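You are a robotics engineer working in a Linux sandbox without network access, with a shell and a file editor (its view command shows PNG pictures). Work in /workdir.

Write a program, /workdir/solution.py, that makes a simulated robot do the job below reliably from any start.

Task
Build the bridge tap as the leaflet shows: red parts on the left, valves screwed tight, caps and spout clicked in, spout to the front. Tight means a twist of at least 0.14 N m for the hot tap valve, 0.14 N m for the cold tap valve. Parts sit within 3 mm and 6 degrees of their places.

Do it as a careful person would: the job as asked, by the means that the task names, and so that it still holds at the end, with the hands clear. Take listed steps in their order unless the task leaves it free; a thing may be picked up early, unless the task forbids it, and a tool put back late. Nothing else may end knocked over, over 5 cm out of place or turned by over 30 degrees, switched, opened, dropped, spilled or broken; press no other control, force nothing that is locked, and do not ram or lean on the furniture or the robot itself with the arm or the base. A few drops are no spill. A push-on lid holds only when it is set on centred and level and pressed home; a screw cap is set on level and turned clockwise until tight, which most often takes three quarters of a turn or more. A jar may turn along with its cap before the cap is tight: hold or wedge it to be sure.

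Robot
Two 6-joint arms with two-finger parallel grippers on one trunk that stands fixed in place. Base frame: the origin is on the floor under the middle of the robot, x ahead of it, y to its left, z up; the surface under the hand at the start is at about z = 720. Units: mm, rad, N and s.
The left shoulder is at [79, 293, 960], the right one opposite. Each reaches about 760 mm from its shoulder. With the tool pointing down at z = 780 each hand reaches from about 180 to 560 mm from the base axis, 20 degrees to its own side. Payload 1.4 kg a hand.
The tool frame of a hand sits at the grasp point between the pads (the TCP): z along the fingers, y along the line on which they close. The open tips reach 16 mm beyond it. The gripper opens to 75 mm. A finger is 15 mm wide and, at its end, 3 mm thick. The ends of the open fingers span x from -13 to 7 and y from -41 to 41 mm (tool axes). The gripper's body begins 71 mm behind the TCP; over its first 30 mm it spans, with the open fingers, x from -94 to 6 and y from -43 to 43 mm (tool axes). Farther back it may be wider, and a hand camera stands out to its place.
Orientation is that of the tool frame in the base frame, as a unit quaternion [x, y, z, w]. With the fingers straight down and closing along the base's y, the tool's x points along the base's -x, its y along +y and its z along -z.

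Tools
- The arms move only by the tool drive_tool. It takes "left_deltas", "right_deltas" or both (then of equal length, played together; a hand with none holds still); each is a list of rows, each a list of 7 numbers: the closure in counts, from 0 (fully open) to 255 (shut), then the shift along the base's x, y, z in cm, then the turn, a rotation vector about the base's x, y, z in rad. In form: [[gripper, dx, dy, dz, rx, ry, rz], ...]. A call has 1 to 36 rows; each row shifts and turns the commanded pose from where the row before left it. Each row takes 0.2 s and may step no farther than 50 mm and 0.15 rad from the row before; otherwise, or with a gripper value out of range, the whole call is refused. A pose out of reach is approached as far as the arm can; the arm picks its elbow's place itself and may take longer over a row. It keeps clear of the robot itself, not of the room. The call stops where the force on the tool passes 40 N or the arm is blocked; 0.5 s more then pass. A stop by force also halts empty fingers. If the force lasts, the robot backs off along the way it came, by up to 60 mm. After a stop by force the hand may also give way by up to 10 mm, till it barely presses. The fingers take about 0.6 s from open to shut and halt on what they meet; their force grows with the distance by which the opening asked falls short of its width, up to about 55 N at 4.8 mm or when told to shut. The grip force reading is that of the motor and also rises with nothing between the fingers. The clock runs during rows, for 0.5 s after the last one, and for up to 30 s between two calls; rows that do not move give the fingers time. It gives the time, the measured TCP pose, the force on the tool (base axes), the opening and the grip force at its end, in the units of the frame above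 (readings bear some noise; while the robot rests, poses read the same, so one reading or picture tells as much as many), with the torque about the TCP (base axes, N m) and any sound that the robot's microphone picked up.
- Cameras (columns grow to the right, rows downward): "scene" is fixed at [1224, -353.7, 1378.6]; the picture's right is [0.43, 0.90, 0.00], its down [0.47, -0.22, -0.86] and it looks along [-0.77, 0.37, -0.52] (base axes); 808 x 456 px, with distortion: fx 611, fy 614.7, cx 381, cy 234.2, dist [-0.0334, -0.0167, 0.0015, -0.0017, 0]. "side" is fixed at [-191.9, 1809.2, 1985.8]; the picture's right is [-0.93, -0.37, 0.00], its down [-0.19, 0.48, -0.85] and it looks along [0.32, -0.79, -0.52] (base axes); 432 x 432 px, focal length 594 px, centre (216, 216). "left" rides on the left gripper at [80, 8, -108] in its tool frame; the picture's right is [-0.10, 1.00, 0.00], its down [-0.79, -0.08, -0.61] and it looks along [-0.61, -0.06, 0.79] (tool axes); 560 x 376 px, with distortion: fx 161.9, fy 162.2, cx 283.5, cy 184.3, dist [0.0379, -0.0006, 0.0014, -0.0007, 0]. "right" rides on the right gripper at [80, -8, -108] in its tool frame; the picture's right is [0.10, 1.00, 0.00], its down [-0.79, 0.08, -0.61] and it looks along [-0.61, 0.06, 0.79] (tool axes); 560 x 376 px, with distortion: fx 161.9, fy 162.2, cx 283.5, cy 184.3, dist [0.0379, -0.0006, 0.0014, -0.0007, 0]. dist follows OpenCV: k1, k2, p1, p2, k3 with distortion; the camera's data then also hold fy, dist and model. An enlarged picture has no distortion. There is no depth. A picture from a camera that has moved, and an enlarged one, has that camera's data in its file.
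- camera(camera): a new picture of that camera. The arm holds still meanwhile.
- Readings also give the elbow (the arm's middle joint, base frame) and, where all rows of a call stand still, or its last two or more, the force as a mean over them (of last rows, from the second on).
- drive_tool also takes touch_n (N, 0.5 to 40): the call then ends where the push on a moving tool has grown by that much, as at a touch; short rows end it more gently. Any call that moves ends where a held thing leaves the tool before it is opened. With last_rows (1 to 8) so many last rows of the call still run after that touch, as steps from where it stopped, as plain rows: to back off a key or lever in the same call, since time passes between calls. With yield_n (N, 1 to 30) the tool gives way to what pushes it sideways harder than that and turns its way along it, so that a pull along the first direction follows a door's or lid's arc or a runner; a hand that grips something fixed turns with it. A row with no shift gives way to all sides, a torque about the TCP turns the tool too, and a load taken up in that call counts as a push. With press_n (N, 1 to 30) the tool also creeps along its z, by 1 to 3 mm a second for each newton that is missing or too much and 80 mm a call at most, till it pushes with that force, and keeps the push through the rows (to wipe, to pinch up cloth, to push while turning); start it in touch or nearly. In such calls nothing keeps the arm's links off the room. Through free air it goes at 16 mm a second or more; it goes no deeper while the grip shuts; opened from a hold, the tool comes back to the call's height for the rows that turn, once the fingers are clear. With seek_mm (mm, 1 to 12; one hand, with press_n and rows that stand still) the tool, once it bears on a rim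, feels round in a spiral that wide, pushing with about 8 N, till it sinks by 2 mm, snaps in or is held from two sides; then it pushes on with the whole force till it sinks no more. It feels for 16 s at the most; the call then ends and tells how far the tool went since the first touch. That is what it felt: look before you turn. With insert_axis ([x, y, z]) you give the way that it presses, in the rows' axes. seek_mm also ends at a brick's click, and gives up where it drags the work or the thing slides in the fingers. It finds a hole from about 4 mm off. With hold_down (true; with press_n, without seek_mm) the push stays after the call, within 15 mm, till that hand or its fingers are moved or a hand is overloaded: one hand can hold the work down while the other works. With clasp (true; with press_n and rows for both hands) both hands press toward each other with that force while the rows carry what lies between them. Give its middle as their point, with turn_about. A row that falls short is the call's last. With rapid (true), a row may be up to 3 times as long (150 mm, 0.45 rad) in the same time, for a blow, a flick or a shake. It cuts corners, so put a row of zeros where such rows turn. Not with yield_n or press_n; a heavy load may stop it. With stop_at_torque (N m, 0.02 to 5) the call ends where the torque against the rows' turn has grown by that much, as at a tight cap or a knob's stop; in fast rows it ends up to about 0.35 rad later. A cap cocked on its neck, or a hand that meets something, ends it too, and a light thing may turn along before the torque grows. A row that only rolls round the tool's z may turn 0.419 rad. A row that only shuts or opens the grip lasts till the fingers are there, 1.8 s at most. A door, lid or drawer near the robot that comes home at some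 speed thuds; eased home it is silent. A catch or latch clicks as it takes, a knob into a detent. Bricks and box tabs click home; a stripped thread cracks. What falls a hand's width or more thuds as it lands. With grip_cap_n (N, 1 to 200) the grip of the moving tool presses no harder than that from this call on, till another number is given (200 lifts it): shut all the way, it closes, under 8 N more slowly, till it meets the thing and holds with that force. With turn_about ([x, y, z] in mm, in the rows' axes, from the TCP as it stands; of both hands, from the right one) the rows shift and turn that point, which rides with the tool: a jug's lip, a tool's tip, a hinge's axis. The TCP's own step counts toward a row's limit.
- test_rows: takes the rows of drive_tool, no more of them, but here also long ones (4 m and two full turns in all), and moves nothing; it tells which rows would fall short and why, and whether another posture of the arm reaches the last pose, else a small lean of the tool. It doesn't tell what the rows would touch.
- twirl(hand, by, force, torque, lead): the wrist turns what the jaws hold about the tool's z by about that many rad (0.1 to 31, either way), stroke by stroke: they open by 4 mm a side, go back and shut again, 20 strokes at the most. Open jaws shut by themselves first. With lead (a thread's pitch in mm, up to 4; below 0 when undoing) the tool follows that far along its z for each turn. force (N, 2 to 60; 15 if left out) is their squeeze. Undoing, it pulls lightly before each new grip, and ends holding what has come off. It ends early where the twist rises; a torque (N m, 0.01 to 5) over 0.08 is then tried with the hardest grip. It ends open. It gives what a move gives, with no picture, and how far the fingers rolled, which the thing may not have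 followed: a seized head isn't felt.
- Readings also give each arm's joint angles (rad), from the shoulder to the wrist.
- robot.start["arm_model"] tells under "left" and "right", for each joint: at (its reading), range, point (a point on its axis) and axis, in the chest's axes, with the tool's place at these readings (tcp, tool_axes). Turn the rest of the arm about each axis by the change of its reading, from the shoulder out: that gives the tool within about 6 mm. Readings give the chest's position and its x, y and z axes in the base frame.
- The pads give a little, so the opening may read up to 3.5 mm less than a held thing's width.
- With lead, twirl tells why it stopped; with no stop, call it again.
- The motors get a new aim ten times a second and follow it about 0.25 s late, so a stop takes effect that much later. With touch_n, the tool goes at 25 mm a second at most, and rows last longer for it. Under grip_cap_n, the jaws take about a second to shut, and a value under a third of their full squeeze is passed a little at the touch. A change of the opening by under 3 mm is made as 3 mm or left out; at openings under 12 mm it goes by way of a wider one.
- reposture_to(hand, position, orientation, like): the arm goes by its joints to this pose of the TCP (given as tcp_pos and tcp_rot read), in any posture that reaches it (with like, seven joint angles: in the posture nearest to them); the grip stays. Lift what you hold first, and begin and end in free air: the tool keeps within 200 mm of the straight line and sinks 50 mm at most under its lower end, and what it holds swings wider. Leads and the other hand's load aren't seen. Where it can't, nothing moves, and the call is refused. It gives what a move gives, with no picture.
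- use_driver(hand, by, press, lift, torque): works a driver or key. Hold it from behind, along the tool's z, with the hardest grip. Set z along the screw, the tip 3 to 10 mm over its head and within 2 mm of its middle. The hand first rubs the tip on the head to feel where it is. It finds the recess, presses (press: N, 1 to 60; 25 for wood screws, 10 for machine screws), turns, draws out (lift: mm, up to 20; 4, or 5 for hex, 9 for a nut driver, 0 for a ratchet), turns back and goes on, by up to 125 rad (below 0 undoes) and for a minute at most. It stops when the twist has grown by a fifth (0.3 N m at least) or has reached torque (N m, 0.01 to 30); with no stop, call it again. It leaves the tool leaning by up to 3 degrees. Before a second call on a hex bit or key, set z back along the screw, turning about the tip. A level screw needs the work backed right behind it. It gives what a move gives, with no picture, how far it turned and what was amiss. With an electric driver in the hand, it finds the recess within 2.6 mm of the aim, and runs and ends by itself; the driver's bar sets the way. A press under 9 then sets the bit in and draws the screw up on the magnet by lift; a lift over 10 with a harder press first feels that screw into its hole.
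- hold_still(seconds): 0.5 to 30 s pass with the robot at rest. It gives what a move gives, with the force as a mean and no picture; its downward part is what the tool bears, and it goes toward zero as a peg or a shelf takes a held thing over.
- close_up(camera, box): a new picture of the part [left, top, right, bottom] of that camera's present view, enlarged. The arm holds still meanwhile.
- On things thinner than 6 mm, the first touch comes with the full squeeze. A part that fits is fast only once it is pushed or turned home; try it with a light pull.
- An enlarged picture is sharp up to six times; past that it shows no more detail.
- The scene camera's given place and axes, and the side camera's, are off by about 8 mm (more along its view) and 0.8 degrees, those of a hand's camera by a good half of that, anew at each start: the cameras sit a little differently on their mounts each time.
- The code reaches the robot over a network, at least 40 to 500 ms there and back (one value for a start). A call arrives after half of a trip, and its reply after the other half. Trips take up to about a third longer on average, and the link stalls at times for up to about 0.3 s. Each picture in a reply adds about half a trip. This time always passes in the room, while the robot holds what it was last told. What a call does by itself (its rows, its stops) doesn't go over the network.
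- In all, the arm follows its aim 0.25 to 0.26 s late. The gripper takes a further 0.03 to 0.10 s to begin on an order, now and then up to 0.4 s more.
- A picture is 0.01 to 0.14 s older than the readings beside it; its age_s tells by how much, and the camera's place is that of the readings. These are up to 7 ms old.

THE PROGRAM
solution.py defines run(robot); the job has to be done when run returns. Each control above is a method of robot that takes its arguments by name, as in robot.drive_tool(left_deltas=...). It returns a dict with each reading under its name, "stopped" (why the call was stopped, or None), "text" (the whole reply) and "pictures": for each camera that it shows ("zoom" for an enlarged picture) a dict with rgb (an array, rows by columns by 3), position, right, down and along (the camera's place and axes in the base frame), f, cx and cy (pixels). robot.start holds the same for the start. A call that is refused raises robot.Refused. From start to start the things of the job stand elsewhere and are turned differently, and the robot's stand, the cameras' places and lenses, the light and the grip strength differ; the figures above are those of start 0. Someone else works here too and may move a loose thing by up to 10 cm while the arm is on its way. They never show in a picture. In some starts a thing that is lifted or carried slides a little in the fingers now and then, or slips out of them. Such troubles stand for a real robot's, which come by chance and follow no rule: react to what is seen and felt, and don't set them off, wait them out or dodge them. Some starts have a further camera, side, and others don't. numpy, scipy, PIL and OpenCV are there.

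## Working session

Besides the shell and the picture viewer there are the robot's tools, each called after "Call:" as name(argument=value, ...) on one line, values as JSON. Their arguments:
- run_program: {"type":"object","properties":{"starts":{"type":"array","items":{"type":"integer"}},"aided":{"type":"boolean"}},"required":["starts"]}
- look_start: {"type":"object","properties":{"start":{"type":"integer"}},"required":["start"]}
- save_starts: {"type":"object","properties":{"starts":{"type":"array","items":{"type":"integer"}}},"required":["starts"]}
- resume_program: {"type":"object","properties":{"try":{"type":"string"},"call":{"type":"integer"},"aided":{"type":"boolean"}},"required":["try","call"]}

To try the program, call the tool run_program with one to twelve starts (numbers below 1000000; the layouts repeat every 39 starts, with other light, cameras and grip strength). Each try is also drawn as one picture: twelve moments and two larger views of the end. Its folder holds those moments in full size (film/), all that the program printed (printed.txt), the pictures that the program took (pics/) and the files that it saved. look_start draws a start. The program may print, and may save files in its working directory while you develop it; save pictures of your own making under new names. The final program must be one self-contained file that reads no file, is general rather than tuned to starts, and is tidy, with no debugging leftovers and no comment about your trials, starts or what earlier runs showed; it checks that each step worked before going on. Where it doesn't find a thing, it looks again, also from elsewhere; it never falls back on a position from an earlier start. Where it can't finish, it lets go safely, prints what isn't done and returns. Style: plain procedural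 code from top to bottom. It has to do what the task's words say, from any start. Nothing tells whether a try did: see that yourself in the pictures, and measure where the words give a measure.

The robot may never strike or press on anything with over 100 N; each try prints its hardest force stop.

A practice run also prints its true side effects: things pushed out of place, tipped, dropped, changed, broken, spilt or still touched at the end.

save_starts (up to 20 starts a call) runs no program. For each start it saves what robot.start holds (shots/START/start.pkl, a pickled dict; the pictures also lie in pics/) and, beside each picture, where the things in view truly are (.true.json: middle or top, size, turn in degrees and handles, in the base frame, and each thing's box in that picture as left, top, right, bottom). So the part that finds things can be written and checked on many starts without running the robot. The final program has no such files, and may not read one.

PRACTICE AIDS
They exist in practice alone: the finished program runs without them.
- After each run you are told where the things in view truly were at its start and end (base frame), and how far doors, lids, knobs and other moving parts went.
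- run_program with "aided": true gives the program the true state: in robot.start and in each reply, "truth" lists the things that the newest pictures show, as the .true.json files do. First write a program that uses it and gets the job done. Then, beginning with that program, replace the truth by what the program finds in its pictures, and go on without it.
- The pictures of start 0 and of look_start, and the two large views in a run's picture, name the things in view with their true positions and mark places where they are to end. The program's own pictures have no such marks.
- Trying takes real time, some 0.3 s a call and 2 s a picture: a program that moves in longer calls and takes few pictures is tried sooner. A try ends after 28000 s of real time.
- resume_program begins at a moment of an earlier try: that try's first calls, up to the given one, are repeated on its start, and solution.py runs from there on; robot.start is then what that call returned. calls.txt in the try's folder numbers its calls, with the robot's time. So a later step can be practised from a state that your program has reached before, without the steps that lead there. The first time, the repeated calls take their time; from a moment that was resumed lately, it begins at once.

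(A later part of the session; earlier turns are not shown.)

```bash
cd /workdir/dev; cat p_hold.py p_work.py
```

```text
from p_plan import *

# ---------------------------------------------------------------- picking up and letting go

def is_level(T):
    return abs(T[2, 2]) > .9988


def levelled(T, middle):
    return turned(T, swing(T[:3, 2], Z * T[2, 2]), apply(T, middle))


def tints(view):
    """Maps of how yellow, red, blue and green a picture is."""
    if 'tints' not in view:
        r, g, b = cv2.split(np.log(cv2.GaussianBlur(view['rgb'], (0, 0), 1) + 12))
        view['tints'] = cv2.merge([(g - b) - .6 * (r - g), (r - g) - .6 * (g - b), b - r, g - r])
    return view['tints']


def colours(view, kind, T, screens):
    """For each point of a part that shows: how yellow it is, and whether it is red (1) or blue (-1)."""
    world, eye = apply(T, kind['paint']), view['T'][:3, 3]
    nearer = world + (eye - world) / np.linalg.norm(eye - world, axis=1)[:, None] * 1.5
    shown = in_view(view, world, 2) & ~hidden(moved(kind['solids'], T) + screens, nearer, eye)
    tint = sample(tints(view), project(view, world[None])[0])[0, shown]
    return tint[:, 0], 1. * (tint[:, 1] > .55) - (tint[:, 2] > .4)


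def wrong_colour(view, part, T, screens):
    """Whether what is taken for a valve or a cap has the colour of the other one."""
    paint = colours(view, part['kind'], T, screens)[1]
    log('paint', part['name'], paint.sum(), len(paint))  # dev
    return part['sort'] in ('valve', 'cap') and -part['side'] * paint.sum() > .04 * len(paint) + 2


def sight_part(arm, part, radius):
    """Looks at a loose part from where the hand is, and corrects its pose. Tells whether it is there."""
    kind, T = part['kind'], part['T']
    view = look(arm, apply(T, kind['skin']), radius + 2)
    tilt = .008 if is_level(T) and kind['order'] != 1 else .08
    twists = [T[:3, 2] * a * (3 if kind['order'] == 6 else 1) for a in (-.12, .12)] if kind['order'] > 1 else []
    screens = view['hand'] + hand_solids(partner(arm)) + things(part)
    T, share = seek(kind['solids'], T, [view], [5, 5, 4, tilt, tilt, .1], kind['middle'], screens, radius, twists)
    show(view, [(kind['solids'], T)], '%s %.2f %s' % (part['name'], share, apply(T, kind['middle']) - apply(part['T'], kind['middle'])))  # dev
    found = share > .38 and not wrong_colour(view, part, T, screens)
    if found:
        part['T'] = T
    return found


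def holding(arm):
    """Tells whether the part is still between the fingers. If not, its place is no longer known."""
    if arm['part'] and abs(arm['gap'] - arm['width'] + 1) > 5:
        log('LOST', arm['part']['name'], arm['gap'])  # dev
        arm['part']['T'] = arm['part'] = arm['load'] = None
    return arm['part'] is not None


def grasp(arm, part, goal, width, way):
    """Comes to a part from the side of way, with the tool at about this pose, and grips it. Tells whether it has it."""
    hold = inv(part['T']) @ goal
    leeway = WIDE if min(room(goal[None], opening(np.array([width + 2])), surroundings(part))) > 0 else NARROW
    arm['grip'], arm['width'] = counts(opening(width, leeway)), width
    travel(arm, shifted(goal, RISE * way))
    for radius in (28, 8):
        before = part['T']
        if not sight_part(arm, part, radius):
            part['T'] = None
            return False
        if not part['kind']['order'] in (1, 4):
            part['T'] = nearest_like(part['kind'], part['T'], before)
        goal = part['T'] @ hold
        if radius > 8:
            glide(arm, shifted(goal, 24 * way))
            steer(arm, shifted(goal, 24 * way), (leeway / 7, 4, .03, .045), tries=4)
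    glide(arm, shifted(goal, way), 6, learn=False)
    steer(arm, goal, (1.4, 1.4, .03, .045), tries=5)
    held = inv(tool(arm)) @ part['T']
    if np.linalg.norm(apply(tool(arm), PAD) - apply(goal, PAD)) < 5:
        set_gap(arm, 0)
    log('gripped', part['name'], arm['gap'], width)  # dev
    if abs(arm['gap'] - width + 1) > 4:
        part['failures'].append(goal)
        set_gap(arm, opening(width, leeway))
        glide(arm, shifted(tool(arm), RISE * way), 8, learn=False)
        return False
    arm['part'], arm['held'] = part, shifted(held, -Y * apply(held, apply(hold, PAD))[1])
    arm['load'] = part['kind']['weight'], apply(held, part['kind']['centre'])
    return True


def pick(arm, part, goal, width):
    if grasp(arm, part, goal, width, way_off(goal)):
        glide(arm, shifted(tool(arm), RISE * Z), 8, learn=False)
    return holding(arm)


def carried(arm):
    return tool(arm) @ arm['held']


def sight_held(arm, view, screens):
    """Corrects the pose of the part in the hand. Gives the share of its outline that was found."""
    kind, held = arm['part']['kind'], arm['held']
    back = inv(view['tool'])
    own, screens = dict(view, T=back @ view['T']), moved(view['hand'] + screens, back)
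    pivot = apply(inv(held), PAD)
    held, share, _ = fit(kind['solids'], held, [own], [1.5, .5, 1.5, .015, .03, .015], pivot, screens, 12)
    if share < .5:
        other, better = seek(kind['solids'], held, [own], [3, 1, 3, .03, .15, .03], pivot, screens, 12,
                             [Y * a for a in (-.45, -.3, -.15, .15, .3, .45)])
        if better > share + .06:
            held, share = other, better
    arm['held'] = held
    return share


def check_hold(arm):
    """Looks at how the part sits in the fingers. Tells whether the hand still has it."""
    if holding(arm):
        view = look(arm, apply(carried(arm), arm['part']['kind']['skin']))
        share = sight_held(arm, view, things())
        show(view, [(arm['part']['kind']['solids'], carried(arm))], 'hold %.2f %s' % (share, arm['held'][:3, 3].round(1)))  # dev
    return holding(arm)


def let_go(arm, way):
    """Opens the fingers and draws the hand back."""
    leeway = WIDE if min(room(tool(arm)[None], opening(np.array([arm['width']])), things())) > 0 else NARROW
    arm['part']['T'] = carried(arm)
    arm['part'] = arm['load'] = None
    send(arm, [at_rest(arm, arm['q'])])
    set_gap(arm, opening(arm['width'], leeway))
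    glide(arm, shifted(tool(arm), RISE * way), 8, learn=False)


def sink(arm, depth):
    """Lets the shoulder alone take the held part down, so that friction keeps the other joints where they are."""
    shoulder = np.eye(6)[1] * depth / -rates(arm, apply(arm['held'], arm['part']['kind']['tip']))[2, 1]
    send(arm, [command(arm, arm['q'] + shoulder * t, np.array([0, 1, 0, .3, 0, 0])) for t in (.3, .6, 1, 1)])


def put_down(arm, part, stand, goal):
    """Sets the held part down at the pose stand, unless something is in the way there. goal is about where the tool
    ends."""
    travel(arm, shifted(goal, RISE * Z))
    if check_hold(arm):
        goal = nearest_like(part['kind'], stand, carried(arm)) @ inv(arm['held'])
        glide(arm, shifted(goal, 10 * Z), 8)
        steer(arm, shifted(goal, 8 * Z), (5, 4, .03, .08), tries=3)
        sink(arm, min((tool(arm) - goal)[2, 3], 14) + 8)
        log('put down, over by', (tool(arm) - goal)[2, 3])  # dev
        if (tool(arm) - goal)[2, 3] > 9 and len(WORLD['blocked']) < 4:
            WORLD['blocked'] += moved([lathe([(0, -20, 0), (35, -20, 0), (35, 10, 0), (0, 10, 0)], seen=False)],
                                      pose(apply(stand, part['kind']['middle'])))
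            glide(arm, shifted(goal, RISE * Z), 8, learn=False)
            return
    if holding(arm):
        let_go(arm, way_off(tool(arm)))
        if not sight_part(arm, part, 20):
            part['T'] = None


# ---------------------------------------------------------------- putting in place

SQUARE = ('handle', 'spout')  # the parts that can turn on their seats, but must stand square
THREAD = 5.5  # how high over its seat a valve rests on its thread


def seat_of(part):
    return (part['base']['T'] if part['base'] else WORLD['deck']) @ part['seat']


def nearest_like(kind, seat, T):
    """Of the poses that come to the same as the seat, the one nearest to T."""
    own = inv(seat) @ T
    angle = heading((rot(swing(own[:3, 2], Z)) @ own[:3, :3])[:, 0])
    return seat @ spin(angle - wrap(angle, 2 * np.pi / kind['order']) if kind['order'] in (1, 4) else angle)


def work_under(part):
    """The seated parts that show where a part's seat is, and their solids in the seat's frame."""
    under = [p for p in WORLD['parts'] if p['seated'] and p is not part and (p is part['base'] or p['base'] is part['base'])]
    solids = [s for p in under for s in placed(p)] + ([] if part['base'] else moved(DECK, WORLD['deck']))
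    return under, moved(solids, inv(seat_of(part)))


def find_work(view, part, seat, screens, doubt):
    """The pose of a part's seat in a picture, sought near the given one and, failing that, farther off."""
    under, work = work_under(part)
    screens = screens + things(part, *under)[len(DECK) - 1:]
    T, share = seek(work, seat, [view], [doubt] * 3 + [.004] * 3, np.zeros(3), screens, 2 * doubt)
    if share < .42:
        other, better = seek(work, seat, [view], [5, 5, 5, .004, .004, .02], np.zeros(3), screens, 30)
        if better > share + .08:
            T, share = other, better
    view['share'] = share  # dev
    return T


def height_seen(arm, seat, T, play):
    """How high a part at pose T stands over its seat. A picture tells distance badly, so the part is moved along the
    line of sight toward the seat's axis: the more, the less play (mm) it has round that axis."""
    off, sight = (T - seat)[:3, 3], unit(T[:3, 3] - apply(tool(arm), arm['lens'][:3, 3]))
    return off[2] - sight[2] * (off[:2] @ sight[:2]) / (sight[:2] @ sight[:2] + (play / 2.5) ** 2)


def sight_seat(arm, part, seat, doubt):
    """One picture of the held part and the work under it. Corrects the part's pose in the hand; gives the seat's."""
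    kind = part['kind']
    near = kind['skin'][kind['skin'][:, 2] < 72]
    view = look(arm, np.r_[apply(carried(arm), near), apply(shifted(seat, -12 * Z), near)], 6)
    held = sight_held(arm, view, moved(work_under(part)[1], seat))
    T = find_work(view, part, seat, view['hand'] + moved(kind['solids'], carried(arm)), doubt)
    show(view, [(work_under(part)[1], T), (kind['solids'], carried(arm))], 'seat %.2f %s held %.2f %s at %s' % (view['share'], (T - seat)[:3, 3].round(1), held, arm['held'][:3, 3].round(1), (inv(T) @ carried(arm))[:3, 3].round(1)))  # dev
    return T


def sight_seated(arm, part, up_to=72):
    """Looks at a part that was left on its seat, up to a height on it. Gives its height over the seat, the seat's pose
    and the share of its outline found."""
    kind, seat = part['kind'], seat_of(part)
    near = kind['skin'][kind['skin'][:, 2] < up_to]
    view = look(arm, np.r_[apply(seat, near), apply(shifted(seat, -20 * Z), near)], 8)
    S = find_work(view, part, seat, view['hand'] + placed(part), 3)
    prior = shifted(part['T'], (S - seat)[:3, 3])
    screens = view['hand'] + moved(work_under(part)[1], S)
    play, turns = (.15, [0, -20, 20]) if kind['order'] == 6 else (.6, [0, -8, 8, -16, 16] if part['sort'] in SQUARE else [0])
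    T, share = max((fit(kind['solids'], prior @ spin(a), [view], [play, play, 2, .004, .004, .2], None, screens, 10)[:2]
                    for a in np.radians(turns)), key=lambda f: f[1])
    show(view, [(work_under(part)[1], S), (kind['solids'], T)], 'seated %.2f %.2f off %s h %.1f yaw %.1f' % (view['share'], share, (S - seat)[:3, 3].round(1), height_seen(arm, S, T, .5), np.degrees(heading((inv(S) @ T)[:3, 0]))))  # dev
    height = height_seen(arm, S, T, .5)
    part['T'] = seat_of(part) @ pose(height * Z) @ spin(heading((inv(S) @ T)[:3, 0]))
    return height, S, share


def height_over(arm, seat):
    return (inv(seat) @ carried(arm))[2, 3]


def line_up(arm, part, seat):
    """Brings the held part just over where it enters, guided by pictures. Gives the seat as last seen, or None."""
    kind = part['kind']
    turn = .006 if part['name'] == 'body' else .03 if kind['order'] in (1, 4) else .2
    hover = 6 + .6 * kind['weight']
    for attempt in range(18):
        if not holding(arm):
            break
        seat = sight_seat(arm, part, seat, 1.5 if attempt else 4)
        now = carried(arm)
        entry = shifted(nearest_like(kind, seat, now), kind['entry'] * seat[:3, 2])
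        tip = apply(arm['held'], kind['tip'])
        way = rates(arm, tip)[:3, 1]
        way = way / -way[2]
        off = apply(now, kind['tip']) - apply(entry, kind['tip'])
        aside, askew = np.linalg.norm(off + way * off[2]), np.abs(rotvec(entry[:3, :3] @ now[:3, :3].T))
        log('line up', attempt, 'off', (off + way * off[2])[:2], off[2], 'tilt', rotvec(entry[:3, :3] @ now[:3, :3].T) * 57.3)  # dev
        slack = 1 + .07 * attempt
        if aside < .4 * kind['catch'] * slack and off[2] < hover + 5 and (askew < slack * np.array([.03, .03, 1.5 * turn])).all():
            return seat
        goal = shifted(entry, -hover * way) @ inv(arm['held'])
        if not np.isfinite(joints(arm, goal)).all():
            break
        if off[2] < 0 and aside > kind['catch']:
            glide(arm, shifted(tool(arm), (10 - off[2]) * Z), 6, learn=False)
        elif off[2] > hover + 7:
            steer(arm, shifted(goal, (off[2] - hover) * Z), (2, 5, .03, 2 * turn), tip, tries=2)
            glide(arm, goal, 6)
        steer(arm, goal, (kind['catch'] * .35, 3.5, .024, turn), tip, way, 3)


def press(arm, depth, force, circle=0):
    """Pushes the held part straight down by up to depth (mm) with about this force (N), and eases off. With circle
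    (mm) the wrist meanwhile takes it round in a widening spiral."""
    tip = apply(arm['held'], arm['part']['kind']['tip'])
    J = rates(arm, tip)
    down = np.linalg.solve(J, np.r_[-depth * Z, 0, 0, 0])
    push, side = -force * np.r_[Z, np.cross(tool(arm)[:3, :3] @ tip, Z)], np.array([0, 1, 1, 1, 0, 0.])
    ramp = np.linspace(0, 1, 3 + int(force / 8))[1:]
    aims = [command(arm, arm['q'] + down * share, side, share * push) for share in np.r_[ramp, 1, 1]]
    for t in np.linspace(0, 1, 16) if circle else ():
        way = np.array([np.cos(4 * np.pi * t), np.sin(4 * np.pi * t)])
        wrist, shake = np.zeros(6), side.copy()
        wrist[3:5] = np.linalg.solve(J[:2, 3:5], way)
        shake[3:5] = np.clip(2 * wrist[3:5] * np.linalg.norm(J[:2, 3:5], axis=0), -1, 1)
        aims.append(command(arm, arm['q'] + down + wrist * circle * (.4 + .6 * t), shake, push))
    aims += [command(arm, arm['q'] + down, 0, share * push) for share in np.r_[ramp[-2::-1], 0, 0]]
    log('press', depth, force, circle)  # dev
    send(arm, aims)


def enter(arm, part, seat):
    """Lowers the lined-up part into its seat's mouth. Gives the seat as last seen, or None if it did not go in."""
    inside = part['kind']['entry'] - 3.3
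    sink(arm, height_over(arm, seat) - inside + 3.7)
    for force, circle in ((3, 1), (5, 2), (0, 0)):
        if not holding(arm):
            break
        seat = sight_seat(arm, part, seat, 2.5)
        if height_seen(arm, seat, carried(arm), 1.5) < inside:
            return seat
        if force:
            press(arm, 3, force, circle)


def push_home(arm, part, seat):
    """Takes the entered part down its seat, with no more force than it needs. Tells whether it is home."""
    sort = part['sort']
    rest = THREAD if sort == 'valve' else 0
    if height_over(arm, seat) > rest + 7:
        glide(arm, shifted(nearest_like(part['kind'], seat, carried(arm)), (rest + 2) * Z) @ inv(arm['held']), 3.5, False)
    sink(arm, min(height_over(arm, seat) - rest, 6) + 4)
    forces = (10, 16, 22, 28, 34, 40, 46, 46) if sort in ('cap', 'bush', 'spout') else (3, 5, 8, 12, 18)
    for attempt, force in enumerate(forces + (0,)):
        if not holding(arm):
            break
        seat = sight_seat(arm, part, seat, 3)
        height = height_seen(arm, seat, carried(arm), .6) - rest
        if sort in ('cap', 'spout') and (WORLD['clicked'] and height < 2 or not force and height < .8):
            return True
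        if sort not in ('cap', 'spout') and height < (2 if sort == 'valve' or attempt > 2 else 1):
            return True
        if force:
            press(arm, np.clip(height, 0, 8) + 1, force, 1.2 * (height > 3.5 and force < 20))
    return False


def insert(arm, part, goal):
    """Carries the held part over its seat and puts it in. goal is about where the tool ends."""
    kind = part['kind']
    travel(arm, shifted(goal, (kind['clear'] + 18) * Z))
    WORLD['clicked'] = False
    for attempt in range(4):
        seat = line_up(arm, part, seat_of(part))
        mark('lined ' + part['name'])  # dev
        if seat is None:
            break
        seat = enter(arm, part, seat)
        if seat is not None and push_home(arm, part, seat):
            return True
        if holding(arm):
            glide(arm, shifted(tool(arm), (kind['entry'] + 10 - height_over(arm, seat_of(part))) * Z), 5, learn=False)
    if holding(arm):
        glide(arm, shifted(tool(arm), (kind['clear'] + 18 - height_over(arm, seat_of(part))) * Z), 6, learn=False)
        part['failures'].append(goal)
    return False
from p_hold import *

# ---------------------------------------------------------------- screwing

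STEM, NUT = 33, 12.5  # how high over a valve's seat the pads take its stem, and its nut
TIGHT = .35  # N m


def round_valve(seat, height, azimuth, pitch):
    return tool_pose(seat[:3, 3] + height * Z, azimuth, pitch) @ pose(-PAD)


def plan_strokes(part):
    """The hand and the tool's lean that give the longest stroke round a valve, and the azimuths of its ends."""
    seat, solids, angles = seat_of(part), surroundings(part), np.radians(np.arange(-120, 121, 5))
    plans = []
    for (hand, arm), pitch in itertools.product(ARMS.items(), np.radians(np.arange(25, 66, 5))):
        good = np.ones(len(angles), bool)
        for height, gap in ((STEM + 6, 26.), (NUT, 42.)):
            poses = np.array([round_valve(seat, height, a, pitch) for a in angles])
            q = joints(arm, poses)
            good &= (comfort(q) > -6) & (q[:, 2] > -.8) & (room(poses, np.full(len(poses), gap), solids)[1] > 2)
        for usable, run in itertools.groupby(range(len(angles)), good.__getitem__):
            run = list(run)
            spare = max(0, len(run) - 27) // 2
            if usable:
                plans.append((min(len(run), 27) + .2 * spare - 6 * pitch, hand, pitch, angles[run[-1] - spare], angles[run[0] + spare]))
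    return max(plans)[1:]


def swing_round(arm, axis, angle, pace, **options):
    """Takes the tool round the upright axis through a point."""
    T = tool(arm)
    poses = np.array([turned(T, Z * angle * t, axis) for t in eased(int(abs(angle) / pace) + 2)])
    return follow(arm, joints(arm, poses), False, **options)


def azimuth_of(arm):
    return heading(tool(arm)[:3, 1]) - np.pi / 2


def run_down(arm, part, pitch, first, last):
    """Turns the valve in by its stem, stroke by stroke. Tells whether it came down to its seat."""
    heights = []
    while len(heights) < 30:
        height, seat, _ = sight_seated(arm, part)
        heights.append(height)
        if max(heights[-2:]) < .7 or len(heights) > 4 and heights[-5] - height < .5:
            break
        steer(arm, round_valve(seat, STEM + height, first, pitch), (2.2, 3, .035, .08), tries=4)
        set_gap(arm, 0)
        swing_round(arm, seat[:3, 3], last - first, .085, push=np.r_[-1.5 * Z, 0, 0, 0])
        set_gap(arm, 24)
        back = [round_valve(seat, STEM + height, last + (first - last) * t, pitch) for t in eased(int((first - last) / .12) + 2)]
        follow(arm, joints(arm, np.array(back)))
    return heights[-1] < 1.5


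def tighten(arm, part, pitch, first, last):
    """Turns the valve by the flats of its nut till the torque stops it and it goes no farther."""
    flats, middle = np.pi / 6, (first + last) / 2 + .15
    set_gap(arm, 42)
    for attempt in range(10):
        height, seat, _ = sight_seated(arm, part)
        goal = round_valve(seat, NUT + height, middle + wrap(heading(part['T'][:3, 0]) + flats - middle, np.pi / 3), pitch)
        if np.linalg.norm((tool(arm) - goal)[:3, 3]) > 6 or abs(azimuth_of(arm) - heading(goal[:3, 2])) > .06:
            glide(arm, shifted(goal, 7 * Z))
            steer(arm, shifted(goal, 7 * Z), (2, 3, .03, .05), tries=3)
            glide(arm, goal, 4, learn=False)
        steer(arm, goal, (1.6, 1.6, .03, .04), tries=5)
        set_gap(arm, 0)
        gap, before, stopped = arm['gap'], azimuth_of(arm), False
        if gap > 24.6:
            flats += np.pi / 6
        elif gap > 20:
            swing_round(arm, seat[:3, 3], -.5, .016, stop_at_torque=TIGHT)
            stopped = 'torque' in str(WORLD['stopped'])
        gone = before - azimuth_of(arm)
        log('tighten gap', gap, 'stopped', stopped, 'gone', np.degrees(gone))  # dev
        set_gap(arm, 42)
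        if stopped and gone < .06:
            return sight_seated(arm, part)[0] < 1.2
    return False


def screw(part):
    hand, pitch, first, last = plan_strokes(part)
    log('strokes', hand, np.degrees([pitch, first, last]))  # dev
    arm = take_turn(hand)
    arm['grip'] = counts(24)
    travel(arm, round_valve(seat_of(part), STEM + 41, first, pitch))
    height, seat, _ = sight_seated(arm, part)
    glide(arm, round_valve(seat, STEM + height, first, pitch), 6)
    done = run_down(arm, part, pitch, first, last) and tighten(arm, part, pitch, first, last)
    glide(arm, shifted(tool(arm), 65 * Z), 8, learn=False)
    return done
```

```bash
cd /workdir/dev; cat p_stage.py p_start.py p_main.py hooks.py
```

```text
from p_find import *

# ---------------------------------------------------------------- planning a part's way to its seat

STANDS = dict(body=[0 * Y, np.pi / 2 * Y, -np.pi / 2 * Y], spout=[np.pi / 2 * X, -np.pi / 2 * X])


def rate_seat(part, solids):
    """Rates the holds for putting a part in. The hand must be over its axis, and the camera must see its lower end."""
    kind = part['kind']
    ends = np.array([apply(inv(hold), kind['tip'] - 16 * Z) for hold in kind['holds']])
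    sees = [pixels(arm, arm['lens'], ends)[:, 1] > 4 for arm in ARMS.values()]
    centred = np.linalg.norm(apply(kind['holds'], PAD)[:, :2], axis=1) < 1
    scores, poses = rate_holds(part, seat_of(part), kind['clear'] + 18, solids, np.array(sees) & centred)
    return 1.5 * scores, poses


def find_stands(part):
    """Free places where a part could be set down, in each of its turns, with the holds rated by reach alone."""
    kind, D = part['kind'], WORLD['deck']
    plan = plan_grid([400, D[1, 3]], [300, 520], 5)
    others = FRAME + deck_block() + things(part) + WORLD['blocked']
    free = np.min([distance(others, plan + h * Z, 70) for h in (-8, 6, 25, 90)], axis=0)
    maps = np.dstack([free, over_board(plan).min(-1)]).astype(np.float32)
    spots = np.array([(x, y) for y in np.arange(-330, 331, 20) + D[1, 3] for x in np.arange(250, D[0, 3] - 60, 15)])
    stands = []
    for lie in STANDS.get(part['sort'], [0 * Z]):
        clear = None
        for yaw in np.arange({1: 24, 4: 6}.get(kind['order'], 1)) * np.pi / 12:
            R = rot(Z * yaw) @ rot(lie)
            points = (kind['skin'][::1 + len(kind['skin']) // 150] - kind['middle']) @ R.T
            low = ((kind['skin'] - kind['middle']) @ R[2]).min()
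            room_left, inside = cv2.split(sample(maps, ((spots[:, None] + points[:, :2] - plan[0, 0, :2]) / 5)[..., ::-1]))
            feet = inside[:, points[:, 2] < low + 6]
            floor = np.where(feet.min(1) > 6, BOARD, np.where(inside.max(1) < -12, TABLE, np.nan))
            worth = np.where(np.isfinite(floor), room_left.min(1) - np.abs(spots[:, 0] - 400) / 12, -99)
            for band in np.array_split(np.arange(len(spots)), 7 if kind['order'] == 1 else 14):
                k = band[worth[band].argmax()]
                if np.isfinite(floor[k]) and room_left[k].min() > 16:
                    T = pose(np.r_[spots[k], D[2, 3] + floor[k] - low] - R @ kind['middle'], R)
                    if clear is None:
                        ground = [box(-900, 900, -900, 900, 0, D[2, 3] + floor[k])] + moved(kind['solids'], T)
                        clear = np.minimum(*room(T @ kind['holds'], opening(kind['widths']) + 3, ground)) > 0
                    scores = rate_holds(part, T, RISE, [], clear)[0] - max(0, 40 - room_left[k].min()) / 10
                    stands.append(dict(T=T, scores=scores, poses=None))
    return stands


def plan_ahead(part, start, home, stands, solids, direct=True):
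    """The best hand and hold to go on with, given the scores of coming by each. Gives its score, the hand's and the
    hold's number, and the stand on which to set the part down next (None: straight to the seat)."""
    toll = 6 + 3 * part['moves'] + 20 * (part['sort'] == 'valve')
    while stands:
        scores, value = np.array([stand['scores'] for stand in stands]), home
        for _ in range(3):
            staged = scores + (scores + value).max((1, 2))[:, None, None] - toll
            value = np.maximum(home, staged.max(0))
        total = start + (value if direct else staged.max(0))
        h, k = np.unravel_index(total.argmax(), total.shape)
        if direct and home[h, k] >= value[h, k] or not np.isfinite(total[h, k]):
            return total[h, k], h, k, None
        stand = stands[staged[:, h, k].argmax()]
        if stand['poses'] is not None:
            return total[h, k], h, k, stand
        exact, stand['poses'] = rate_holds(part, stand['T'], RISE, solids, np.isfinite(stand['scores']))
        stand['scores'] = np.minimum(exact, stand['scores'])
    h, k = np.unravel_index((start + home).argmax(), home.shape)
    return (start + home)[h, k], h, k, None


def rate_meeting(part, giver, hold, width):
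    """For a part that one hand holds so, rates each hold by which the other could take it over in the air.
    Gives the scores, and the poses of both tools."""
    kind, taker, side = part['kind'], partner(giver), np.sign(giver['hub'][1])
    holds = (kind['turns'][None] @ kind['holds'][:, None]).reshape(-1, 4, 4)
    gaps = np.repeat(opening(kind['widths']) + 3, len(kind['turns']))
    hand = moved(make_gripper(width) + make_gripper(opening(width)), hold)
    spare = np.min([np.minimum(*room(holds @ pose(-back * Z), gaps, hand)) for back in (0, 15, RISE)], axis=0)
    usable = np.flatnonzero((spare > 3) & (np.minimum(*room(holds, gaps, kind['solids'])) > 0))
    meetings = np.array([tool_pose([x, side * y, WORLD['deck'][2, 3] + z], -side * azimuth, pitch) @ spin(roll)
                         for x, y, z, azimuth, pitch, roll in itertools.product(
                             (380, 450), (-50, 50), (210, 280), (.3, .7, 1.1, 1.5), (.5, .9, 1.3, 1.7), np.arange(-2, 3) * .75)])
    ease = np.minimum(*(comfort(joints(giver, meetings @ pose(-back * Z))) for back in (0, RISE)))
    meetings, ease = meetings[ease > -8], ease[ease > -8]
    scores = np.full((len(holds), len(meetings)), -np.inf)
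    takes = (meetings @ inv(hold))[None] @ holds[usable, None]
    scores[usable] = np.minimum(*(comfort(joints(taker, takes @ pose(-back * Z))) for back in (0, RISE))) + ease
    scores[usable] += np.minimum(spare[usable, None], 10) / 2 - 5 - 3 * (holds[usable, None, :3, 2] @ hold[:3, 2] + 1)
    scores = scores.reshape(len(kind['holds']), -1)
    turn, meeting = np.unravel_index(scores.argmax(1), (len(kind['turns']), len(meetings)))
    return scores.max(1), meetings[meeting], meetings[meeting] @ inv(hold) @ kind['turns'][turn] @ kind['holds']


def choose_twin(part, home, solids_but):
    """Where two loose parts are alike, takes the one that is easier to bring to this part's seat."""
    twins = [p for p in loose_parts() if p['sort'] == part['sort'] and p['T'] is not None]
    if part['sort'] in ('flange', 'shroud', 'handle') and len(twins) == 2:
        best = max(twins, key=lambda p: max((rate_holds(p, p['T'], RISE, solids_but(p))[0] + home).max(), -50)
                   + part['side'] * p['T'][1, 3] / 150)
        for key in ('T', 'evidence'):
            best[key], part[key] = part[key], best[key]


def plan_move(part):
    """How to take a part one stage on: the hand that picks it and how, a meeting of the hands if the other is to take
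    it over, and the stand on which to set it down if it cannot go straight to its seat."""
    choose_twin(part, rate_seat(part, surroundings(part))[0], surroundings)
    kind, solids, arms = part['kind'], surroundings(part), list(ARMS.values())
    now, grips = rate_holds(part, part['T'], RISE, solids)
    for give in (2, 4):
        if not np.isfinite(now).any():
            now, grips = rate_holds(part, part['T'], RISE, solids, give=give)
    if not np.isfinite(now).any():
        now, grips = rate_holds(part, part['T'], RISE, surroundings(*[p for p in loose_parts() if p['sort'] in LIES], part))
    home, goals = rate_seat(part, solids)
    stands = find_stands(part) if (now + home).max() < -8 - 3 * part['moves'] else []
    score, h, k, stand = plan_ahead(part, now, home, stands, solids)
    plan = dict(score=score, arm=arms[h], grip=grips[h, k], width=kind['widths'][k], meeting=None, last=(h, k), stand=stand)
    if score < -25 and kind['order'] != 1:
        for h, k in zip(*np.unravel_index(np.argsort(-now, axis=None)[:8], now.shape)):
            if np.isfinite(now[h, k]):
                start = np.full(now.shape, -np.inf)
                start[1 - h], gives, takes = rate_meeting(part, arms[h], inv(part['T']) @ grips[h, k], kind['widths'][k])
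                score, _, then, stand = plan_ahead(part, start + now[h, k] - 6, home, stands, solids)
                if score > plan['score']:
                    plan = dict(score=score, arm=arms[h], grip=grips[h, k], width=kind['widths'][k], last=(1 - h, then),
                                meeting=(gives[then], takes[then], kind['widths'][then]), stand=stand)
    plan['goal'] = (plan['stand']['poses'] if plan['stand'] else goals)[plan['last']] if np.isfinite(plan['score']) else None
    log('PLAN', part['name'], plan['score'], plan['arm']['hand'], 'meeting' * bool(plan['meeting']), plan['stand'] and plan['stand']['T'][:3, 3], len(stands), plan['last'], now[plan['last']], home[plan['last']])  # dev
    return plan


def hand_over(giver, hold, give, take, width):
    """Passes the held part to the other hand in the air. Tells whether that one has it. hold, give, take: the
    giver's planned pose on the part, and the planned poses of both tools."""
    taker, part = partner(giver), giver['part']
    travel(giver, give)
    for attempt in range(3):
        if check_hold(giver):
            part['T'] = carried(giver)
            goal = part['T'] @ hold @ inv(give) @ take
            if grasp(taker, part, goal, width, -goal[:3, 2]):
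                let_go(giver, -tool(giver)[:3, 2])
                park(giver)
                return check_hold(taker)
    park(taker)
    return False


def set_aside(arm):
    """Sets what the hand holds down on the best free place that it reaches."""
    while holding(arm):
        part = arm['part']
        stands, turns = [stand['T'] for stand in find_stands(part)], part['kind']['turns']
        goals = np.array([T @ turn @ inv(arm['held']) for T in stands for turn in turns])
        scores = np.minimum(*(comfort(joints(arm, shifted(goals, h * Z))) for h in (0, RISE)))
        tips, rest = room(goals, np.full(len(goals), opening(arm['width'])), surroundings(part))
        k = (np.maximum(scores, -99) + 3 * np.minimum(np.minimum(tips + 4, rest), 5)).argmax()
        put_down(arm, part, stands[k // len(turns)], goals[k])
from p_stage import *

# ---------------------------------------------------------------- the first looks

DECK_CORNERS = np.array([(x, y, z) for x in (-55, 55) for y in (-140, 140) for z in (-30, 20)])


def list_parts():
    """The parts in the leaflet's order, each with its seat on the deck or on the body."""
    def part(sort, base, side, height):
        return dict(name={1: 'hot ', -1: 'cold ', 0: ''}[side] + sort, sort=sort, kind=KINDS[sort], base=base, side=side,
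                    seat=pose([0, 90 * side, height]), T=None, seated=False, evidence=0, moves=0, failures=[])

    body = part('body', None, 0, 12)
    parts = [part('flange', None, 1, 0), part('flange', None, -1, 0), body]
    for sort, height in (('valve', 70), ('shroud', 70), ('handle', 94), ('cap', 110.8)):
        parts += [part(sort, body, 1, height), part(sort, body, -1, height)]
    return parts + [part('bush', body, 0, 52), part('spout', body, 0, 63.5)]


def find_deck():
    """Looks for the deck from one place after another."""
    for hand, y, pitch in (('left', 60, .45), ('left', 170, .55), ('right', -60, .45), ('right', -170, .55)):
        arm = take_turn(hand)
        travel(arm, tool_pose([350, y, 1000], -y / 600, pitch))
        view = look(arm, np.array([(x, y, 720 - TABLE) for x in (470, 760) for y in (-280, 300)]), 0)
        T, share = fit_deck(view, [turned(pose([x, y, 720 - TABLE]), view['T'][:3, 2] * twist, view['T'][:3, 3])
                                   for x in (530, 610, 690) for y in range(-160, 161, 80)
                                   for twist in (-.07, -.025, .025, .07)], 45)
        show(view, [(DECK, T)] if share else [], 'first %.2f' % share)  # dev
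        if share > .48:
            WORLD['deck'] = pose(T[:3, 3], rot(Z * heading(T[:3, 0])))
            arm['sightings'][tuple(view['q'])] = inv(view['T']) @ T
            calibrate()
            return True
    return False


def deck_viewpoints(arm, count):
    """Tool poses, as unlike in their joints as can be, from which the whole deck shows under the fingers."""
    D, side = WORLD['deck'], np.sign(arm['hub'][1])
    corners = apply(D, DECK_CORNERS[1::2] * [1, 1, 0])
    found = []
    for x, y, z, turn, pitch, roll in itertools.product((-230, -150, -70, 0), (-40, 60, 150, 240), (150, 220),
                                                        (-.4, 0, .4), (0, .35, .7), (-.35, .35)):
        p = apply(D, [x, side * y, z])
        T = tool_pose(p, (heading(D[:3, 3] - p + 100 * X) + heading(p - arm['hub'])) / 2 + turn, pitch) @ spin(roll)
        q, uv = joints(arm, T), pixels(arm, T @ arm['lens'], corners) / arm['size']
        if comfort(q) > -4 and (uv > .05).all() and (uv < [.95, .5]).all() and np.ptp(uv[:, 0]) > .2:
            found.append((q * [3, 2, 2, 1.5, 1, 1], T))
    spots = np.array([q for q, _ in found])
    chosen = [np.linalg.norm(spots - spots.mean(0), axis=1).argmin()]
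    while len(chosen) < count:
        chosen.append(np.linalg.norm(spots[:, None] - spots[chosen], axis=2).min(1).argmax())
    for k in range(1, count):
        chosen[k:] = sorted(chosen[k:], key=lambda i: np.linalg.norm(spots[i] - spots[chosen[k - 1]]))
    return [found[k][1] for k in chosen]


def learn_arm(arm):
    """Calibrates an arm and its camera on the deck. Tells whether enough pictures agree."""
    views = []
    for count in (7, 11):
        for goal in deck_viewpoints(arm, count):
            travel(arm, goal)
            radius = 25 if len(arm['sightings']) > 2 else 45
            views.append(look(arm, apply(WORLD['deck'], DECK_CORNERS), radius))
            sight_deck(arm, views[-1], radius)
            calibrate()
        for view in views:
            sight_deck(arm, view, 12)
        calibrate()
        for q, seen in list(arm['sightings'].items()):
            miss = apply(camera_pose(arm, np.array(q), arm['errors']) @ seen, DECK_CORNERS) - apply(WORLD['deck'], DECK_CORNERS)
            log('miss', np.abs(miss).max())  # dev
            if np.abs(miss).max() > 6:
                del arm['sightings'][q]
        calibrate()
        if len(arm['sightings']) > 5:
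            return True
    return False
from p_start import *

# ---------------------------------------------------------------- the job

def way_out(part, T):
    """The way in which a hand at pose T leaves a seated part."""
    return unit(.3 * Z - T[:3, 2]) if part['sort'] == 'spout' else Z


def leave_seated(arm, part):
    """Lets go of a part that is in its seat, and looks whether it stays there."""
    rest = THREAD * (part['sort'] == 'valve')
    let_go(arm, way_out(part, tool(arm)))
    part['T'] = nearest_like(part['kind'], seat_of(part), part['T']) @ pose(rest * Z)
    height, seat, share = sight_seated(arm, part)
    part['seated'] = share > .25 and abs(height - rest) < 2.6
    if part['seated'] and not rest:
        part['T'] = nearest_like(part['kind'], seat_of(part), part['T'])
    if part['seated'] and part['sort'] == 'body' and red_ends(arm, seat)[0] < -4:
        part.update(T=seat_of(part) @ spin(np.pi), seated=False)


def install(part):
    """Brings a part to its seat, by as many stages and tries as it takes. Tells whether it is there."""
    last = WORLD['deck'][1, 3]
    for attempt in range(12):
        mark(part['name'])  # dev
        if not is_sure(part) and not survey([part], last) and not survey([part], last, True) and part['T'] is None:
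            break
        plan, last = plan_move(part), middle_of(part)[1]
        if plan['goal'] is None:
            part['failures'] = []
            for other in loose_parts():
                other['T'] = None
            survey(loose_parts(), last)
            continue
        arm = take_turn(plan['arm']['hand'])
        hold = inv(part['T']) @ plan['grip']
        if pick(arm, part, plan['grip'], plan['width']) and (not plan['meeting'] or hand_over(arm, hold, *plan['meeting'])):
            arm, last = partner(arm) if plan['meeting'] else arm, plan['goal'][1, 3]
            if plan['stand']:
                part['moves'] += 1
                put_down(arm, part, plan['stand']['T'], plan['goal'])
            elif insert(arm, part, plan['goal']):
                leave_seated(arm, part)
        set_aside(arm)
        if part['seated']:
            break
    return part['seated']


def twist_of(part):
    return wrap(heading((inv(seat_of(part)) @ part['T'])[:3, 0]), 2 * np.pi / part['kind']['order'])


def turn_square(part):
    """Takes hold of a seated part and turns it back square to the deck."""
    T, twist, axis = part['T'], twist_of(part), seat_of(part)[:3, 3]
    scores, poses = rate_seat(part, surroundings(part))
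    h, k = np.unravel_index(scores.argmax(), scores.shape)
    if np.isfinite(scores[h, k]):
        arm, goal = take_turn(list(ARMS)[h]), turned(poses[h, k], Z * twist, axis)
        if grasp(arm, part, goal, part['kind']['widths'][k], way_out(part, goal)):
            arm['load'] = None
            swing_round(arm, apply(carried(arm), np.zeros(3)), -twist, .02, stop_at_torque=.3)
            let_go(arm, way_out(part, tool(arm)))
            T = T @ spin(-twist)
    part['T'] = T


def square_up(parts):
    """Looks at these parts from a distance, and turns those that are not square. Gives those that stay so."""
    for attempt in range(5):
        for part in list(parts):
            side = part['side'] or (-1) ** attempt
            hand, seat = 'left' if side > 0 else 'right', seat_of(part)
            goal = overlook(ARMS[hand], apply(seat, part['kind']['skin'][::5]), seat[:3, 3] + [0, 80 * side, 130])
            if goal is not None:
                arm = take_turn(hand)
                arm['grip'] = 0
                travel(arm, goal)
                if sight_seated(arm, part, 300)[2] > .25:
                    if abs(twist_of(part)) < .055 + .01 * attempt:
                        parts = [p for p in parts if p is not part]
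                    elif attempt < 4:
                        turn_square(part)
    return parts


def assemble():
    """Fits the parts in the leaflet's order. Gives what is not done."""
    for part in WORLD['parts']:
        if not part['seated'] and not install(part):
            return 'the %s and the parts after it are not fitted' % part['name']
        if part['sort'] == 'valve' and not part.get('tight'):
            mark('screw ' + part['name'])  # dev
            part['tight'] = screw(part) or screw(part)
            if not part['tight']:
                return 'the %s is not tight, and the parts after it are not fitted' % part['name']
    mark('end')  # dev
    askew = square_up([part for part in WORLD['parts'] if part['sort'] in SQUARE])
    return ', '.join('the %s is not square to the deck' % part['name'] for part in askew)


def build():
    """Does the job. Gives what is not done."""
    for arm in ARMS.values():
        park(arm)
        sight_fingers(arm)
    if not find_deck() or not all(learn_arm(take_turn(hand)) for hand in ARMS):
        return 'the deck was not found, so nothing is fitted'
    mark('calibrated')  # dev
    survey(WORLD['parts'], WORLD['deck'][1, 3] - 1)
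    return assemble()


def run(robot):
    set_up_arms(robot)
    set_up_cameras(robot)
    WORLD.update(deck=pose([600, 0, 720 - TABLE]), parts=list_parts(), rests=[], blocked=[])
    left_to_do = build()
    for arm in ARMS.values():
        park(arm)
    print('Not done: ' + left_to_do if left_to_do else 'The tap is built.')
import numpy as np, os, pickle, cv2, time
S=dict(calls=0,n=0,file=None,t=0,quiet=False)
np.set_printoptions(precision=2,suppress=True,linewidth=200)
def log(*a):
    if S['quiet']: return
    s='[%d %.0f] '%(S['calls'],S['t'])+' '.join(('%.2f'%x if isinstance(x,(float,np.floating)) else str(x)) for x in a)
    if S['file']: S['file'].write(s+'\n');S['file'].flush()
    else: print(s)
def show(view,items,label):
    S['n']+=1;log('#%d'%S['n'],label)
    if not S['file']: return
    import dbg
    os.makedirs('v',exist_ok=True)
    im=np.ascontiguousarray(dbg.draw(view,items,view.get('hand',()) if 'fingers' not in label else (),gap=7)[::-1,::-1])
    for c,w in(((0,0,0),3),((255,255,255),1)): cv2.putText(im,'%d %s'%(S['n'],label),(3,14),0,.45,c,w)
    cv2.imwrite('v/%03d.jpg'%S['n'],im[:,:,::-1],[1,88])
    keep={k:v for k,v in view.items() if k in('T','f','c','q','tool','gap')};keep['call']=S['calls']
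    pickle.dump((dict(keep,png=cv2.imencode('.png',view['rgb'].astype(np.uint8))[1]),[T for _,T in items],label),open('v/%03d.pkl'%S['n'],'wb'))
def trace(arm,before,goal,side,aim,learn,rows):
    if S['file']:
        with open('trace.pkl','ab') as f: pickle.dump(dict(call=S['calls'],hand=arm['hand'],before=before,goal=goal,side=side,aim=aim,learn=learn,rows=rows,q=arm['q'],load=arm['load'],part=arm.get('part') and arm['part']['name'],slack=arm['slack'],force=arm['force']),f)
def mark(tag):
    import p_arm,p_parts
    log('MARK',tag,'cpu %.0f'%time.process_time())
    if not S['file']: return
    os.makedirs('m',exist_ok=True)
    W={k:v for k,v in p_arm.WORLD.items() if k not in('robot','reply','views')}
    class P(pickle.Pickler):
        def persistent_id(s,o):
            for k,v in p_parts.KINDS.items():
                if o is v: return k
    with open('m/%04d.pkl'%S['calls'],'wb') as f: P(f).dump((W,p_arm.ARMS,S['n'],tag))
def restore(path,robot=None):
    import p_arm,p_parts
    class U(pickle.Unpickler):
        def persistent_load(s,k): return p_parts.KINDS[k]
    W,A,S['n'],tag=U(open(path,'rb')).load()
    p_arm.WORLD.update(W,robot=robot);p_arm.ARMS.update(A);[a.update(aim0=a['aim']) for a in A.values()];S['calls']=int(os.path.basename(path)[:4])
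class Proxy:
    def __init__(s,robot): s.r=robot;s.start=robot.start;s.Refused=robot.Refused;S['file']=open('log.txt','w');S['truth']=robot.start.get('truth')
    def __getattr__(s,k):
        f=getattr(s.r,k)
        def call(**o):
            r=f(**o);S['calls']+=1;S['t']=r.get('time_s',S['t'])
            if 'truth' in r and r['truth']: S['truth']=r['truth']
            extra=[l for l in r['text'].split('\n') if not l.startswith(('left','right','chest','time','stops so far'))]
            if k!='close_up' and (extra or r.get('stopped')): log('REPLY',extra,[r[h+x] for h in('left','right') for x in('_contact_force','_torque')] if r.get('stopped') else '',[x for x in r if 'sound' in x])
            return r
        return call
```

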